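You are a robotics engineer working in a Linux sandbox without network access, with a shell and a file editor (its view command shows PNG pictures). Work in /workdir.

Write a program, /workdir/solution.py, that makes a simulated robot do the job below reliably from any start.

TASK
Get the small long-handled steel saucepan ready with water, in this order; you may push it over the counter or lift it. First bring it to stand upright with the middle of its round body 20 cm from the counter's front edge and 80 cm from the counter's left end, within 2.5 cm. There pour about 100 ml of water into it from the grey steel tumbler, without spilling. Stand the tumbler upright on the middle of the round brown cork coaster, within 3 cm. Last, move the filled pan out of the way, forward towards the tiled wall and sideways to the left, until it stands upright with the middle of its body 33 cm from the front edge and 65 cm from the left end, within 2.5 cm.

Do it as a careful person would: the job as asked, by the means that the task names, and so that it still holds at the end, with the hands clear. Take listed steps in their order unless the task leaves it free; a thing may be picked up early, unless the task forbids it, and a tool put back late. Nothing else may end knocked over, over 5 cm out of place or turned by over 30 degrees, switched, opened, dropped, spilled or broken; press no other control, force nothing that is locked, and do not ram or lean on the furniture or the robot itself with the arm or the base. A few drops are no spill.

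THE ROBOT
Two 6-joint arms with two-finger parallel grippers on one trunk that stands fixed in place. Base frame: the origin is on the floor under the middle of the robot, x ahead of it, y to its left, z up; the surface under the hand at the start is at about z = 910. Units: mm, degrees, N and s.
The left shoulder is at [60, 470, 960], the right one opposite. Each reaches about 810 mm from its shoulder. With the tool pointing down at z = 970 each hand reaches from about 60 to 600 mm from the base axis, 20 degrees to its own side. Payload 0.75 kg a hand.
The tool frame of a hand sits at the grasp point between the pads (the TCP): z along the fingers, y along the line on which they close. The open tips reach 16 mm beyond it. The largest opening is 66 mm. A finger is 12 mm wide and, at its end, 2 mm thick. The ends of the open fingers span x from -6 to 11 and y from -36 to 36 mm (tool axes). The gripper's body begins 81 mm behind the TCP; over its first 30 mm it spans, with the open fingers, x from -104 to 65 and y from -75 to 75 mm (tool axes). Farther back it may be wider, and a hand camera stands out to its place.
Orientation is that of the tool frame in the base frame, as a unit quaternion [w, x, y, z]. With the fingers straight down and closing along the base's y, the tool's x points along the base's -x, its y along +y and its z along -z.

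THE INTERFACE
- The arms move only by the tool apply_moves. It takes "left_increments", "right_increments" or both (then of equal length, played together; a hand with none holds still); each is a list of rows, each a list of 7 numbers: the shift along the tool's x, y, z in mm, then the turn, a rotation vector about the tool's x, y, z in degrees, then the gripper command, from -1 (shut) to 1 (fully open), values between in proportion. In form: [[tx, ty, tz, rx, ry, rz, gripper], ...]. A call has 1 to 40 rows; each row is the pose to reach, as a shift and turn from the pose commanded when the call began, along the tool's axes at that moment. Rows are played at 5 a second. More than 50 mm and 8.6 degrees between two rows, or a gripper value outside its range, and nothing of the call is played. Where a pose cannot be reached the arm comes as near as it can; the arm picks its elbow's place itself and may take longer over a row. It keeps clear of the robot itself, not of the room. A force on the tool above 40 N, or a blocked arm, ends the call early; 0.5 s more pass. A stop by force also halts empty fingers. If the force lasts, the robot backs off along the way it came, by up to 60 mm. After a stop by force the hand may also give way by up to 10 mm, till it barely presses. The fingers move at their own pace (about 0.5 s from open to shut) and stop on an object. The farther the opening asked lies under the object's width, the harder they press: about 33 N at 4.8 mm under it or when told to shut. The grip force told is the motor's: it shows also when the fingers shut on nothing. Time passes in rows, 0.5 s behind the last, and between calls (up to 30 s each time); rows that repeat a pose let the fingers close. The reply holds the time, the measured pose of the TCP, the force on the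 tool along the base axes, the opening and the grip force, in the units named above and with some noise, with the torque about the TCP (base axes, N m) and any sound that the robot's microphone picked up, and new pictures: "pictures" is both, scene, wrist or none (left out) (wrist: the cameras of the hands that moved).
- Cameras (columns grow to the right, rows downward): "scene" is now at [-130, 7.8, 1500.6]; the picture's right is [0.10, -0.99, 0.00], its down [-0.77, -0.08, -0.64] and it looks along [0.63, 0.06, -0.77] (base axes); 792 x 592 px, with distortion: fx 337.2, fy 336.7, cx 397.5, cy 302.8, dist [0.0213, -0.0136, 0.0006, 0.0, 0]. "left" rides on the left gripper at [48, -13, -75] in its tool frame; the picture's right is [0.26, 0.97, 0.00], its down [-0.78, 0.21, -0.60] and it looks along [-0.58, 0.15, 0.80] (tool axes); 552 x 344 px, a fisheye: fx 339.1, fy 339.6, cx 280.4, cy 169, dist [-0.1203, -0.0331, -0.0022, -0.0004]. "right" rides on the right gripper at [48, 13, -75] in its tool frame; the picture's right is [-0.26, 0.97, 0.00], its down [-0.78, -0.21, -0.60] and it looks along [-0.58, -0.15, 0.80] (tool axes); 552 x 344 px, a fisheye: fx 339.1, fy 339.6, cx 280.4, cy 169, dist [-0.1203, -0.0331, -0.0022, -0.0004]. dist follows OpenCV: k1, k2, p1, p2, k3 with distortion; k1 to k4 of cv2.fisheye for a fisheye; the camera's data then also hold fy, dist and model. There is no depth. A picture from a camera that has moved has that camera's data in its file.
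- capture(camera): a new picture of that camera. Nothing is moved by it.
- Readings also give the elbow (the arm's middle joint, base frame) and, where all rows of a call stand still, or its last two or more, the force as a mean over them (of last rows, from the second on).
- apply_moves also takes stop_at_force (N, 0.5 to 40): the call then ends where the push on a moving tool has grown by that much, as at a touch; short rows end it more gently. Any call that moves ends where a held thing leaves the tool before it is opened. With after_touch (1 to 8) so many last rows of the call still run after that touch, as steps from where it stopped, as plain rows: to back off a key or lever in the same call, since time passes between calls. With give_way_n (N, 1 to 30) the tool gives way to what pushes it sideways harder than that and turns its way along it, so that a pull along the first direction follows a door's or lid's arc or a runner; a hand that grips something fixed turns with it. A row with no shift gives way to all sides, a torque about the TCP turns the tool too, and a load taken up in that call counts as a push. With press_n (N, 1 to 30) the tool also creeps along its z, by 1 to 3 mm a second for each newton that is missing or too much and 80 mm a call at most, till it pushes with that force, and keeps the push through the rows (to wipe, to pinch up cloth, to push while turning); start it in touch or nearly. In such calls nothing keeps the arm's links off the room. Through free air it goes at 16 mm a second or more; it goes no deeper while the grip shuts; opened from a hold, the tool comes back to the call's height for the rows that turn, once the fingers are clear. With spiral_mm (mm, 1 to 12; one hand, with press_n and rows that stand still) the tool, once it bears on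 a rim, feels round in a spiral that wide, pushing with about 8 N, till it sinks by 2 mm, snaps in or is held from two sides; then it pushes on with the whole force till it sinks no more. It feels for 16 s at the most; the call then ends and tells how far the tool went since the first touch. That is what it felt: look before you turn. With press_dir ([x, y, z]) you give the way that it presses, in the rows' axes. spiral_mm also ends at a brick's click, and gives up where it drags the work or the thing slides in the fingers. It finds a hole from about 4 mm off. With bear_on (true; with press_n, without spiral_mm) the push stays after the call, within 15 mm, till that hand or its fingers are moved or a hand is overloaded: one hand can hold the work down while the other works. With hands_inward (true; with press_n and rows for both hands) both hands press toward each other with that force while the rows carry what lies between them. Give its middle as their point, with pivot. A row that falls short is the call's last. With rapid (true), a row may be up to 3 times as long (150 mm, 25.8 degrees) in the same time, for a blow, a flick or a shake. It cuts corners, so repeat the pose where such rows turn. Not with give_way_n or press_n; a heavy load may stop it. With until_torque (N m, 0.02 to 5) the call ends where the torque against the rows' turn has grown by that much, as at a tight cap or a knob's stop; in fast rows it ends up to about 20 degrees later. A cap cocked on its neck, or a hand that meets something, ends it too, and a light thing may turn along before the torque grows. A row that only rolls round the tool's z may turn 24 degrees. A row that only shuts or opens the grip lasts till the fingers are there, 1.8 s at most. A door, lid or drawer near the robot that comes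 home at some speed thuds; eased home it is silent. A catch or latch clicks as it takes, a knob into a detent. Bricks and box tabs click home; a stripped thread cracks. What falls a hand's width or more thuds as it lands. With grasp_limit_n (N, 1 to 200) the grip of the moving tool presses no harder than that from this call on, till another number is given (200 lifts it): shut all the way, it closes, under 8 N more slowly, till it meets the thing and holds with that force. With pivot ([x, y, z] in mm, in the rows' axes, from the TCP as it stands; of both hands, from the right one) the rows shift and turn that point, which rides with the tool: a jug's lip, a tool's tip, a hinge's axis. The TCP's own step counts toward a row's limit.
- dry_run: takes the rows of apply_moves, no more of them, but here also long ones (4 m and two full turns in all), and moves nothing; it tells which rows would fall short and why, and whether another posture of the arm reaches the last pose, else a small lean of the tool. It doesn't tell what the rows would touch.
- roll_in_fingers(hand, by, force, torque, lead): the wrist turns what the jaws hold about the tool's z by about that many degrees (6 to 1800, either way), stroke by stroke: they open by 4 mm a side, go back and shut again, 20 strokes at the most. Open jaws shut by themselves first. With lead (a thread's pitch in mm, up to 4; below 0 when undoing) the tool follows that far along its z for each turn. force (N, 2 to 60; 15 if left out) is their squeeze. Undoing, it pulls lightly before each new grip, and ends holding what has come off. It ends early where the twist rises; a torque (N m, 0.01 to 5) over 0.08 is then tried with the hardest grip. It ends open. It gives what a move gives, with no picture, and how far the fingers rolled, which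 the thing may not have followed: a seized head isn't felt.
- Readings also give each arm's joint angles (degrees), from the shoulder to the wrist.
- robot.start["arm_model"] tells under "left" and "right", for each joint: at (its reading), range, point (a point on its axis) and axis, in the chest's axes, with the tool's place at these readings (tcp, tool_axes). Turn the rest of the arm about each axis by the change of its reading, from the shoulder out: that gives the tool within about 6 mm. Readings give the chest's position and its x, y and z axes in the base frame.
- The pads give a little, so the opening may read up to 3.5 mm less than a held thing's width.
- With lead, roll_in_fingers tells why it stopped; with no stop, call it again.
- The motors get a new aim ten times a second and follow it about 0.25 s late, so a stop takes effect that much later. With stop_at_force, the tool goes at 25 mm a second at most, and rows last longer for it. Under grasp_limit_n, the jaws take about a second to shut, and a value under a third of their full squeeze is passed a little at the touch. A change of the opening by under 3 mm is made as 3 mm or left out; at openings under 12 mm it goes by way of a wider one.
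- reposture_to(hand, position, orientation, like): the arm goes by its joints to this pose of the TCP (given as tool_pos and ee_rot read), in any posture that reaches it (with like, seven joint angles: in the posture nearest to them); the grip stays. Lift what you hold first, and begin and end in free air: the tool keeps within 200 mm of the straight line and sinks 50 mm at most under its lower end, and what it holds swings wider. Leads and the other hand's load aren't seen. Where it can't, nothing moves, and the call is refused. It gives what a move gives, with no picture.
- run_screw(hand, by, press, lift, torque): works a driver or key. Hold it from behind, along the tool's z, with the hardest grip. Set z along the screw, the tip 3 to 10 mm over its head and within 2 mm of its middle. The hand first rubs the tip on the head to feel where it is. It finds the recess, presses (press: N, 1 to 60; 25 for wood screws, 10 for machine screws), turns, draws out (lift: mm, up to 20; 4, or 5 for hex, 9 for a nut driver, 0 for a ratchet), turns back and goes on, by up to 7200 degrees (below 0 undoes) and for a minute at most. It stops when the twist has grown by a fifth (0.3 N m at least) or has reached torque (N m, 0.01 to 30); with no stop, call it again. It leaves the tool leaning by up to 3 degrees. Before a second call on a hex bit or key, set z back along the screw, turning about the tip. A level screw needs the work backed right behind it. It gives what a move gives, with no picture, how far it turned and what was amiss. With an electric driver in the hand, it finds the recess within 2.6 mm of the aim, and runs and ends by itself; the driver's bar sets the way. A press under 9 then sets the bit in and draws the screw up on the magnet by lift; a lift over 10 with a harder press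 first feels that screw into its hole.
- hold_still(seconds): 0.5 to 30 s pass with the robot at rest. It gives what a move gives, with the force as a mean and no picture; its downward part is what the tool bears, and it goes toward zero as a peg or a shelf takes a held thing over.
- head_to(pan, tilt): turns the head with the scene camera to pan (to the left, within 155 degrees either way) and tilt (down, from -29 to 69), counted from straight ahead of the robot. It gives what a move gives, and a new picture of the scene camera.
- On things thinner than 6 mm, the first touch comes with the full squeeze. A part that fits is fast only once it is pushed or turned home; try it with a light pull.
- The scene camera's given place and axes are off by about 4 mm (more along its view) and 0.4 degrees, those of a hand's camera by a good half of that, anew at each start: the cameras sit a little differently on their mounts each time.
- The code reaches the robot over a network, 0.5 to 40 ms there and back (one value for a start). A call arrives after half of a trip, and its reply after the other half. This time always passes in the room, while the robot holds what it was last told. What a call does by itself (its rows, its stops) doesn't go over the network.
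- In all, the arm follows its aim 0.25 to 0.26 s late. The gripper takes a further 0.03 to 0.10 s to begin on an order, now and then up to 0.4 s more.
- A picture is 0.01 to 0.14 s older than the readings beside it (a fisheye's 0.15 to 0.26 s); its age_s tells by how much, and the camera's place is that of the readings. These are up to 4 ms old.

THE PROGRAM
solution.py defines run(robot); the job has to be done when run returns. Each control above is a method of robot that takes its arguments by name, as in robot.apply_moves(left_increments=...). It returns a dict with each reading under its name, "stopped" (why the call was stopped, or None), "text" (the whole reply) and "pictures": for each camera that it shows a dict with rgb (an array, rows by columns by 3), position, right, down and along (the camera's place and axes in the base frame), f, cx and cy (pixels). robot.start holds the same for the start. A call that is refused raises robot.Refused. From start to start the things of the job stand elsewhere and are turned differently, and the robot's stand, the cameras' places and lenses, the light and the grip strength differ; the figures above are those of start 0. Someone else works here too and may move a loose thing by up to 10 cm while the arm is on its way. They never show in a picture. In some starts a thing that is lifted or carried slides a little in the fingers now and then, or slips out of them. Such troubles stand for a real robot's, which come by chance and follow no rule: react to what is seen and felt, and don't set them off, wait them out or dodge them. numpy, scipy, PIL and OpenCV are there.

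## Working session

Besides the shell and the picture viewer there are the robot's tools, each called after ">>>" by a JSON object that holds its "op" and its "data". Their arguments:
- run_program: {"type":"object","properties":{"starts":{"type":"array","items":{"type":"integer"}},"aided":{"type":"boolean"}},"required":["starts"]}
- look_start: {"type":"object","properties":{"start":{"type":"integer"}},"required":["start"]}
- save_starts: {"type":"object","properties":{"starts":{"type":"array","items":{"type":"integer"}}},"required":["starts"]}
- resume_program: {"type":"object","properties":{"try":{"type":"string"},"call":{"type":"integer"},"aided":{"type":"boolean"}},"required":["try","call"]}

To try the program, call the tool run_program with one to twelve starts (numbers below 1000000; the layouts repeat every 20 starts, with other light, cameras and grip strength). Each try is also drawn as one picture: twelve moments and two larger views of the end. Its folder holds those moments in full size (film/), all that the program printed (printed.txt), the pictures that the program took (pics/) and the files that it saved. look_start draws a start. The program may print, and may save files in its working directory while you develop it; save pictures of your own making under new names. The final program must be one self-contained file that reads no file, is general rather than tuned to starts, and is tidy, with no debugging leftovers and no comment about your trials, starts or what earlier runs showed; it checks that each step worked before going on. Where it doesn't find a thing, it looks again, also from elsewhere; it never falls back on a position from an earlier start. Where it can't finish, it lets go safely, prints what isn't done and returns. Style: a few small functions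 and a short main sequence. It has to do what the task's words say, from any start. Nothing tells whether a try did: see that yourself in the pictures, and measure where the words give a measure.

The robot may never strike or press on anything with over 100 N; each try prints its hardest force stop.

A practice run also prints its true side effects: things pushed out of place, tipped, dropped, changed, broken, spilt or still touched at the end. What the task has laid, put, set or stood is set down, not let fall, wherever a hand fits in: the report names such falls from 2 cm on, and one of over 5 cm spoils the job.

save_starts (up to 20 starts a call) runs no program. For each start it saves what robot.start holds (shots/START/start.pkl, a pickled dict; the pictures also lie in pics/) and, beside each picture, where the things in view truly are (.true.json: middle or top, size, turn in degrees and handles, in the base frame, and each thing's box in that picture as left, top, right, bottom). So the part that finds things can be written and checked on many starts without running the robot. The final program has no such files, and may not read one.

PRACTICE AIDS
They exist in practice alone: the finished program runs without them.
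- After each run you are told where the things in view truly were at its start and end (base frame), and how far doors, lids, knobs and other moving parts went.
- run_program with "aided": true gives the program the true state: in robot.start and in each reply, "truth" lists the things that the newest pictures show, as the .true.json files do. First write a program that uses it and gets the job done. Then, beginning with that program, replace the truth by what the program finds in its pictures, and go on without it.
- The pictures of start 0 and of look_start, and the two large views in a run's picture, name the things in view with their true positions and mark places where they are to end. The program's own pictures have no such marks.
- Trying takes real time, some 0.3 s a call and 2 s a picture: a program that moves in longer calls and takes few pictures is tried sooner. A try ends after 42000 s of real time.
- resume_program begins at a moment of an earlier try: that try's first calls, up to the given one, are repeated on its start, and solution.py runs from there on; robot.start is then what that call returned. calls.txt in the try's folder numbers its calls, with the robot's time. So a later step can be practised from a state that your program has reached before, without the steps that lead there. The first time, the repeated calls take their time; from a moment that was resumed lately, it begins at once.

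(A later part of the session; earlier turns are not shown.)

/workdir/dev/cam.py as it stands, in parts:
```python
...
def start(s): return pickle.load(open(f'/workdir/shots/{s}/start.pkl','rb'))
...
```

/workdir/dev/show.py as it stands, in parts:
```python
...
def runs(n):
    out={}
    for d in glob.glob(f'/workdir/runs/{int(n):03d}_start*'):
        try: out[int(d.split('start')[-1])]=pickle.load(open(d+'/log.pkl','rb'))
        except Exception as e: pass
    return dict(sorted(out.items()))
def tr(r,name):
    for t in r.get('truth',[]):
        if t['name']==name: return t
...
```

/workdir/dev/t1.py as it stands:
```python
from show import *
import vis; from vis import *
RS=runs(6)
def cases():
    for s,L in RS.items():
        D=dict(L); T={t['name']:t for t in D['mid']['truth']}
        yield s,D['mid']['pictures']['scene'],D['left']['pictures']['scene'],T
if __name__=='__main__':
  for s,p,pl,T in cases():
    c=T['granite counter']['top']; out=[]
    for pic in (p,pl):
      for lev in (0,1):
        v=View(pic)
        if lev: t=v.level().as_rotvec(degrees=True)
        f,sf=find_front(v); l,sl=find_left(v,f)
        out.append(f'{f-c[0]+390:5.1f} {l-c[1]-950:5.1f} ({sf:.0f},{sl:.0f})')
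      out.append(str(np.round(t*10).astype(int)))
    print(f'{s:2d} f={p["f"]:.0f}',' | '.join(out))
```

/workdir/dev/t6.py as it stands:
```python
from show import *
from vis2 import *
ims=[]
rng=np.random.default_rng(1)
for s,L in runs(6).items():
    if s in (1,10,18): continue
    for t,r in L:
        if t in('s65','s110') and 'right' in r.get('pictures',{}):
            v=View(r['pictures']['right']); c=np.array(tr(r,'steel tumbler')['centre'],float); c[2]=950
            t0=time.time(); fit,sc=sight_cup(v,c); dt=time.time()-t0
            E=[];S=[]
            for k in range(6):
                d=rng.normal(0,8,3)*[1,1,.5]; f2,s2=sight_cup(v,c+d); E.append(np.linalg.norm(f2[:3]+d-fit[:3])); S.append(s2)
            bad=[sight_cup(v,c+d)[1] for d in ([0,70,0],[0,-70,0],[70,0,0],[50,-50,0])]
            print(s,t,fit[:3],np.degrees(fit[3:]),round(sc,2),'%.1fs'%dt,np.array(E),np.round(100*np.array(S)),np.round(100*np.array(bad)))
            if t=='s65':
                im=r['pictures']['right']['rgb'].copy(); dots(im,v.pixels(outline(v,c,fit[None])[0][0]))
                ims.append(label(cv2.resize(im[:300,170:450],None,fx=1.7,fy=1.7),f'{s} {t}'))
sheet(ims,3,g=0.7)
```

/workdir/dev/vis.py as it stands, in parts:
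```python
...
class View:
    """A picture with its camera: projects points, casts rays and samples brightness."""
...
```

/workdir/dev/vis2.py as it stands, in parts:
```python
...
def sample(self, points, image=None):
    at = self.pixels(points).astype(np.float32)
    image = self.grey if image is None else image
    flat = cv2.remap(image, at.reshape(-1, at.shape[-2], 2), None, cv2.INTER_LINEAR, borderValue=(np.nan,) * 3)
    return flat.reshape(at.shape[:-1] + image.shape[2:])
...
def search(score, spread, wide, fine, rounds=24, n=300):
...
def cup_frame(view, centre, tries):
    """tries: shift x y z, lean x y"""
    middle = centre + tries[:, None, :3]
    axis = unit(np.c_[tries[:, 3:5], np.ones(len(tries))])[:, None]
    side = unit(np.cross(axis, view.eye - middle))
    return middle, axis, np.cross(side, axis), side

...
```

View /tmp/a.png

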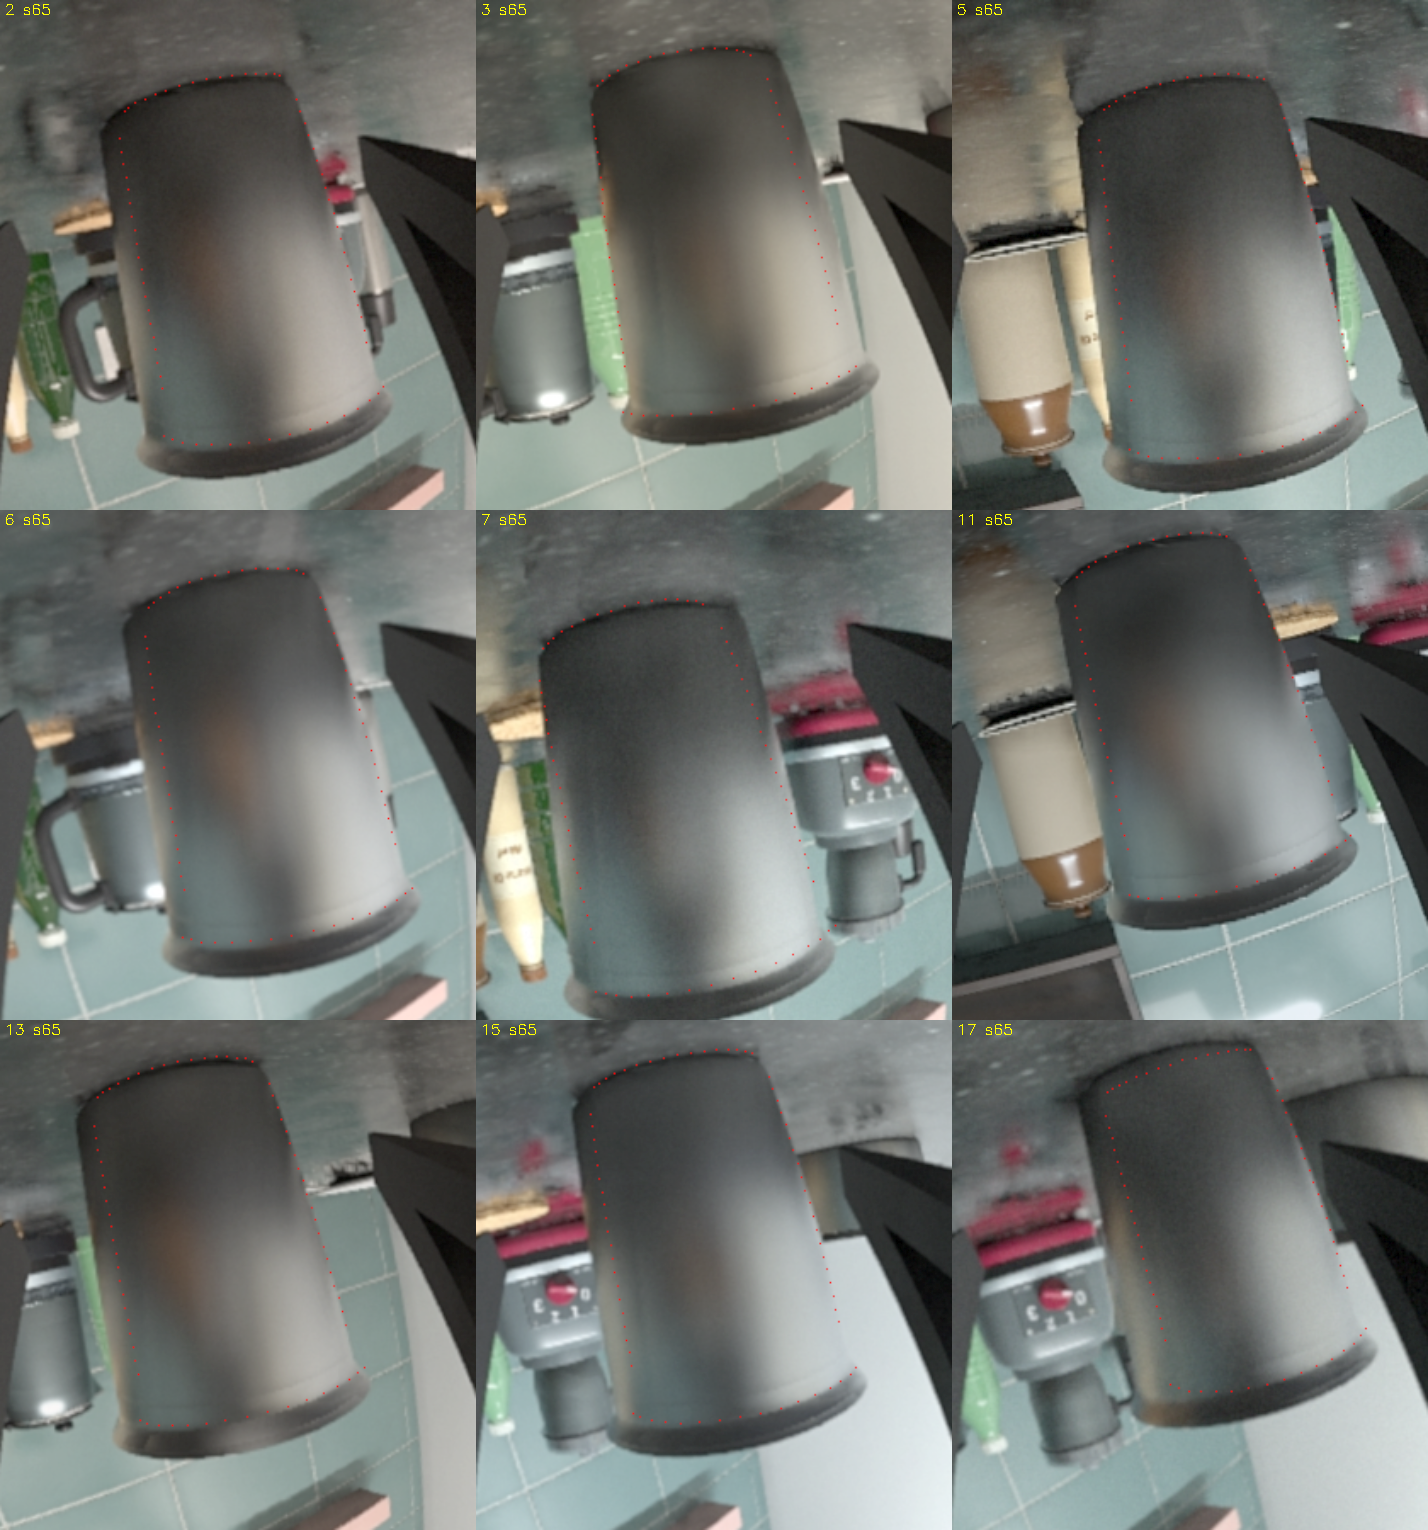

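```bash
cd /workdir/dev; cat >> vis2.py <<'E'

PROF=dict(r0=27.25,k=0.0625,rb=26.5,rr=37.5,H=92.5,hb=0.5,hl=87.,rl=33.)
def outline(view, centre, tries, hg=40., P=PROF):
    middle, axis, near, side = cup_frame(view, centre, tries)
    wall = np.linspace(6, 82, 24); arc = np.radians(np.linspace(-60, 60, 12)); o=np.ones(12)
    h = np.r_[wall, wall, o*P['hb'], o*P['hl'], o*P['H']][:, None]
    r = np.r_[P['r0'] + P['k'] * wall, P['r0'] + P['k'] * wall, o* P['rb'], o*P['rl'], o* P['rr']][:, None]
    far = np.linalg.norm((view.eye - centre)[:2])
    graze = np.arccos(r[:24, 0] / far)
    a = np.r_[graze, -graze, arc, arc, arc][:, None]
    out = near * np.cos(a) + side * np.sin(a)
    points = middle + axis * (h - hg) + out * r
    out[:, 48:72], out[:, 72:] = -axis, axis
    return points, out
def edge_score(view, points, out, width, cap=12):
    d = np.nan_to_num(view.sample(points + out * width, view.rgb) - view.sample(points - out * width, view.rgb))
    s = np.c_[np.abs(d[:, :48]).mean(-1), d[:, 48:].mean(-1)]
    return (s / (np.abs(s) + cap)).mean(1)
def sight_cup(view, centre, spread=(10,10,8,.04,.04), P=PROF, wide=4., **k):
    return search(lambda t, w: edge_score(view, *outline(view, centre, t, P=P), w), spread, wide, 0.7, **k)
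E
python t6.py
```

```text
2 s110 [ 0.7 -1.1  4.9] [-2.9 -0.5] 0.6 0.1s [0.1 0.1 0.  0.1 0.1 0.1] [60. 60. 60. 60. 60. 60.] [26. 61. 36. 30.]
2 s65 [-0.4 -1.   4.7] [-3.5 -2.1] 0.59 0.1s [0.  0.1 0.1 0.  0.1 0.1] [60. 59. 59. 60. 59. 59.] [39. 32. 28. 27.]
3 s110 [-6.6  3.8  0.8] [-2.5 -4.2] 0.64 0.1s [0. 0. 0. 0. 0. 0.] [64. 64. 64. 64. 64. 64.] [33. 35. 25. 34.]
3 s65 [-3.6  5.6 -0.1] [-1.  -2.3] 0.64 0.1s [0.1 0.1 0.1 0.1 0.  0. ] [64. 64. 64. 64. 64. 64.] [41. 37. 41. 32.]
5 s110 [-10.6   5.7  10.6] [-5.  -4.5] 0.7 0.1s [0.  0.  0.  0.  0.1 0. ] [70. 70. 70. 70. 70. 70.] [27. 29. 35. 47.]
5 s65 [-8.3  3.7  7.9] [-1.7 -2.9] 0.71 0.1s [0. 0. 0. 0. 0. 0.] [71. 71. 71. 71. 71. 71.] [38. 35. 43. 47.]
6 s110 [-6.   1.   4.8] [-3.8 -1.5] 0.59 0.1s [0.1 0.  0.1 0.  0.2 0.2] [59. 59. 59. 59. 59. 59.] [46. 58. 28. 59.]
6 s65 [-7.9  5.1  3.7] [-1.2 -0. ] 0.64 0.1s [0.  0.  0.1 0.1 0.1 0.1] [64. 64. 64. 64. 64. 64.] [64. 27. 35. 34.]
7 s110 [ -0.7 -14.1  10.3] [ 0.7 -0.4] 0.64 0.1s [0.  0.  0.  0.  4.5 0. ] [64. 64. 64. 64. 67. 64.] [42. 67. 34. 64.]
7 s65 [ -3.5 -15.7   8.1] [-3.1 -4.4] 0.67 0.1s [0.3 0.4 0.2 0.  0.4 0.4] [67. 68. 67. 67. 68. 68.] [45. 35. 39. 68.]
11 s110 [-2.9  4.8 -9.4] [-3.3  1.5] 0.67 0.1s [0.  0.1 0.  0.  0.1 0. ] [67. 67. 67. 67. 67. 67.] [29. 36. 32. 44.]
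11 s65 [-1.2  6.9 -9.3] [1.6 2.3] 0.61 0.1s [0.  0.2 0.  0.1 0.1 0.1] [61. 61. 61. 61. 61. 61.] [33. 39. 31. 37.]
13 s110 [-2.6 -7.3 -5.3] [-2.3 -1.4] 0.6 0.1s [0. 0. 0. 0. 0. 0.] [60. 60. 60. 60. 60. 60.] [25. 36. 30. 32.]
13 s65 [-1.  -4.7 -5.5] [-0.7 -0.3] 0.62 0.1s [0. 0. 0. 0. 0. 0.] [62. 62. 62. 62. 62. 62.] [31. 36. 35. 39.]
15 s110 [  1.2  -4.7 -10.4] [-1.5 -1.9] 0.65 0.1s [0.1 0.1 0.  0.  0.  0.1] [65. 65. 65. 65. 65. 65.] [31. 64. 65. 29.]
15 s65 [-2.4 -0.9 -9.6] [1.3 0.4] 0.64 0.1s [0. 0. 0. 0. 0. 0.] [64. 64. 64. 64. 64. 64.] [41. 36. 30. 35.]
17 s110 [-14.7   2.4   5.4] [-5.4 -2.4] 0.66 0.1s [0.  0.1 0.1 0.1 0.  0. ] [66. 66. 66. 66. 66. 66.] [45. 37. 45. 36.]
17 s65 [-12.    1.6   3.5] [-4.6 -0.6] 0.63 0.1s [0.3 0.2 0.2 0.2 0.3 0.1] [64. 64. 64. 64. 64. 63.] [29. 40. 37. 64.]
```

View /tmp/a.png

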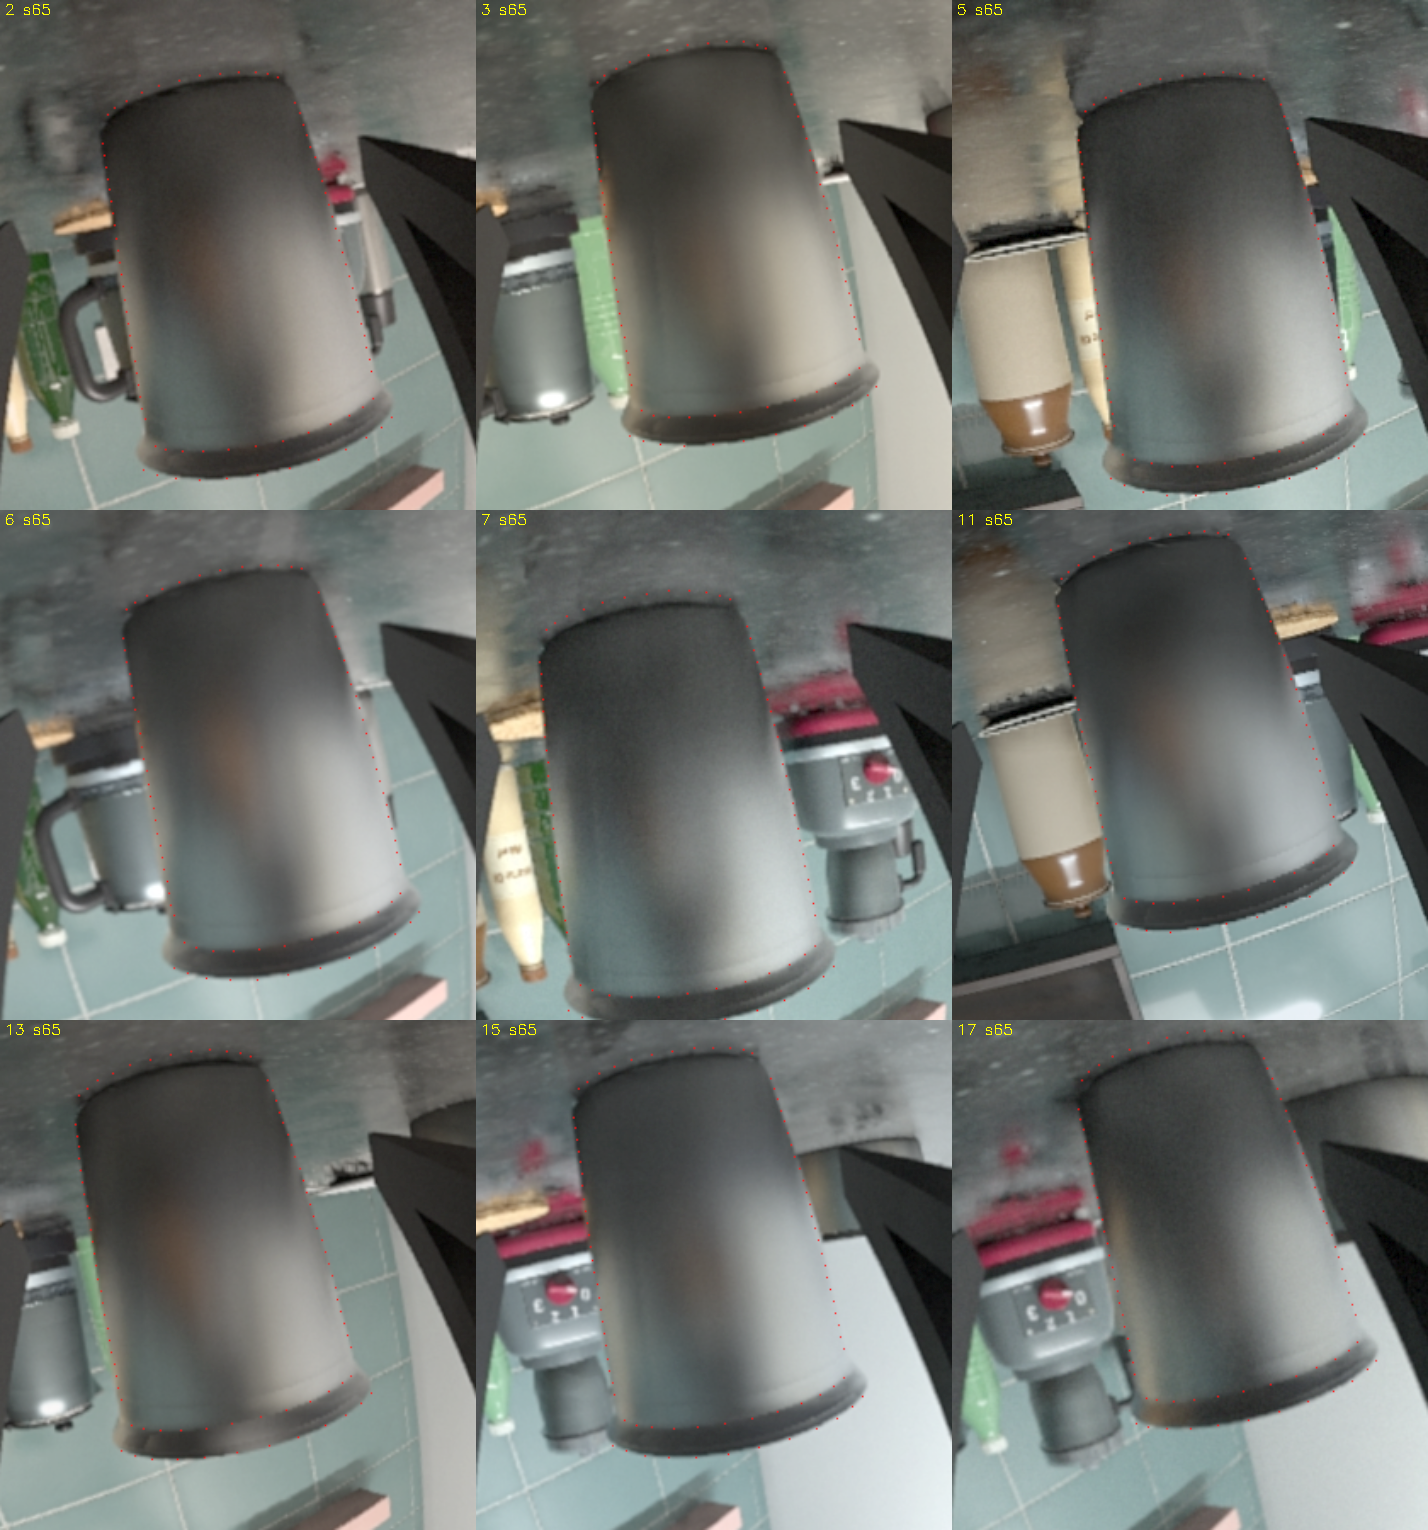

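```bash
cd /workdir/dev; cat > t7.py <<'E'
from show import *
from vis2 import *
C=[]
for s,L in runs(6).items():
    if s in (1,10,18): continue
    for t,r in L:
        if t in('s65','s110') and 'right' in r.get('pictures',{}):
            v=View(r['pictures']['right']); c=np.array(tr(r,'steel tumbler')['centre'],float); c[2]=950
            fit,sc=sight_cup(v,c); C.append((v,c+fit[:3],fit*[0,0,0,1,1]))
def total(P):
    return np.mean([search(lambda t,w: edge_score(v,*outline(v,c,t+f,P=P),w),(1.5,1.5,1.5,.02,.02),0.8,0.6,rounds=9,n=120)[1] for v,c,f in C])
P=dict(PROF); best=total(P); print(best)
steps=dict(r0=.4,k=.006,rb=1.,hb=.7,hl=.6,rl=.7,rr=.7)
for it in range(5):
    for k,d in steps.items():
        for sg in (1,-1):
            Q=dict(P); Q[k]+=sg*d*(1 if it<3 else .5)
            if k=='k': Q['r0']-=40*(Q['k']-P['k'])
            t=total(Q)
            if t>best: best,P=t,Q; break
    print(round(best,4),{k:round(x,3) for k,x in P.items()})
E
time python t7.py
```

```text
0.6327493
0.6736 {'r0': 27.41, 'k': 0.069, 'rb': 25.5, 'rr': 36.8, 'H': 92.5, 'hb': 1.2, 'hl': 87.0, 'rl': 33.0}
0.6774 {'r0': 27.41, 'k': 0.069, 'rb': 24.5, 'rr': 36.8, 'H': 92.5, 'hb': 1.2, 'hl': 87.0, 'rl': 32.3}
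0.6774 {'r0': 27.41, 'k': 0.069, 'rb': 24.5, 'rr': 36.8, 'H': 92.5, 'hb': 1.2, 'hl': 87.0, 'rl': 32.3}
0.6781 {'r0': 27.41, 'k': 0.069, 'rb': 24.0, 'rr': 36.8, 'H': 92.5, 'hb': 1.2, 'hl': 87.0, 'rl': 32.3}
0.6781 {'r0': 27.41, 'k': 0.069, 'rb': 24.0, 'rr': 36.8, 'H': 92.5, 'hb': 1.2, 'hl': 87.0, 'rl': 32.3}
real	0m19.866s
user	0m19.418s
sys	0m0.648s
```

```bash
cd /workdir/dev; cat t3.py | head -40; cat t5.py | head -50; python - <<'E'
from cam import *
for s in range(20):
    r=start(s); print(s,r['left_tool_pos'],r['right_tool_pos'],r['head pan, tilt'],np.round(r['pictures']['scene']['position']),r['pictures']['scene']['f'])
E
```

```text
from t1 import *
import time
def allcases():
    for s,p,pl,T in cases(): yield s,p,T
    for s in range(20): yield 100+s,start(s)['pictures']['scene'],truth(s)
if __name__=='__main__':
  for s,p,T in allcases():
    c=np.array(T['granite counter']['top']); f,l=c[0]-390,c[1]+950
    v=View(p); v.level(); area=[(f+30,f+560),(l-1400,l-330)]
    out=[]; t0=time.time()
    for fn,name,off in ((find_pan,'milk pan',[-3,-74.5,0]),(find_cup,'steel tumbler',0),(find_mat,'coaster',0)):
        q,sc,(s2,x2,y2)=fn(v,area); e=(q-T[name]['centre']-off)[:2]
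        out.append(f'{e[0]:5.1f}{e[1]:6.1f} {sc:.2f}/{s2:.2f}@{x2-f:3.0f},{l-y2:4.0f}')
    print(f'{s:3d}',' | '.join(out))
  print(time.time()-t0)
from t3 import *
# pan geometry from hand-camera and scene pictures with known truth
ims=[]
for s,p,T in list(allcases())[:12:2]:
    c=np.array(T['granite counter']['top']); f,l=c[0]-390,c[1]+950
    v=View(p); v.level(); P=find_pan(v,[(f+30,f+560),(l-1400,l-330)])[0]
    r=np.arange(0,260,.5); w=np.arange(-50,50,.5)
    G=P+r[None,:,None]*heading(90.)+w[:,None,None]*heading(180.)+(76+(r[None,:,None]-160)*0.24).clip(40)*UP
    im=np.stack([v.sample(G,v.rgb[...,k]) for k in range(3)],-1).astype(np.uint8)
    im[100,::20]=(255,0,0); ims.append(label(im,str(s)))
L=dict(load(4))
for t in ('view2','view3'): ims.append(L[t]['pictures']['left']['rgb'][:200,32:])
sheet(ims,2)
0 [254.3, 139.8, 1188.9] [300.4, -470.4, 1158.5] [5.8, 50.4] [-130.    8. 1501.] 337.2
1 [255.0, 139.1, 1187.6] [300.6, -470.2, 1158.2] [6.8, 43.0] [-124.   10. 1511.] 422.1
2 [301.4, 187.0, 1188.5] [300.2, -470.1, 1158.4] [2.3, 47.9] [-127.    3. 1504.] 411.8
3 [264.7, 120.1, 1187.3] [265.8, -117.2, 1187.7] [18.3, 58.6] [-142.   22. 1490.] 321.0
4 [261.8, 125.2, 1188.4] [301.0, -470.2, 1158.7] [5.1, 46.4] [-126.    7. 1506.] 414.7
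5 [265.3, 119.5, 1187.7] [300.5, -470.5, 1158.2] [-4.4, 44.3] [-124.   -6. 1509.] 363.2
6 [300.5, 470.1, 1186.8] [252.9, -142.2, 1188.4] [11.1, 47.5] [-128.   15. 1505.] 320.0
7 [311.6, 279.4, 1189.2] [300.8, -469.7, 1158.2] [15.7, 41.5] [-125.   23. 1513.] 337.4
8 [302.4, 185.9, 1187.6] [300.4, -470.2, 1158.2] [0.8, 45.2] [-1.250e+02  1.000e+00  1.508e+03] 410.4
9 [301.0, 470.5, 1185.1] [285.8, -209.9, 1188.6] [9.0, 44.3] [-125.   13. 1509.] 413.9
10 [300.9, 469.9, 1188.1] [296.8, -193.8, 1189.0] [2.4, 53.7] [-133.    3. 1496.] 407.1
11 [300.6, 469.7, 1183.8] [306.4, -177.9, 1188.0] [10.3, 46.0] [-127.   15. 1507.] 353.8
12 [261.4, 126.8, 1187.6] [265.1, -119.1, 1187.7] [8.7, 42.0] [-124.   13. 1512.] 351.0
13 [300.4, 470.3, 1183.3] [252.6, -143.0, 1188.1] [11.9, 49.2] [-130.   16. 1502.] 348.2
14 [300.9, 469.6, 1184.1] [299.1, -189.8, 1187.9] [17.5, 51.4] [-134.   23. 1499.] 326.1
15 [269.1, 231.2, 1188.4] [300.6, -470.0, 1158.5] [18.9, 41.6] [-127.   28. 1513.] 364.7
16 [300.8, 469.6, 1184.4] [304.9, -181.5, 1188.7] [12.6, 55.4] [-136.   16. 1494.] 363.3
17 [281.3, 215.4, 1188.2] [300.8, -470.1, 1158.5] [19.5, 50.4] [-134.   26. 1501.] 412.0
18 [265.5, 234.7, 1215.1] [300.8, -470.4, 1158.4] [9.2, 37.3] [-120.   14. 1520.] 335.1
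19 [300.7, 470.2, 1184.9] [252.9, -141.6, 1188.3] [-3.6, 49.0] [-128.   -5. 1502.] 418.1
```

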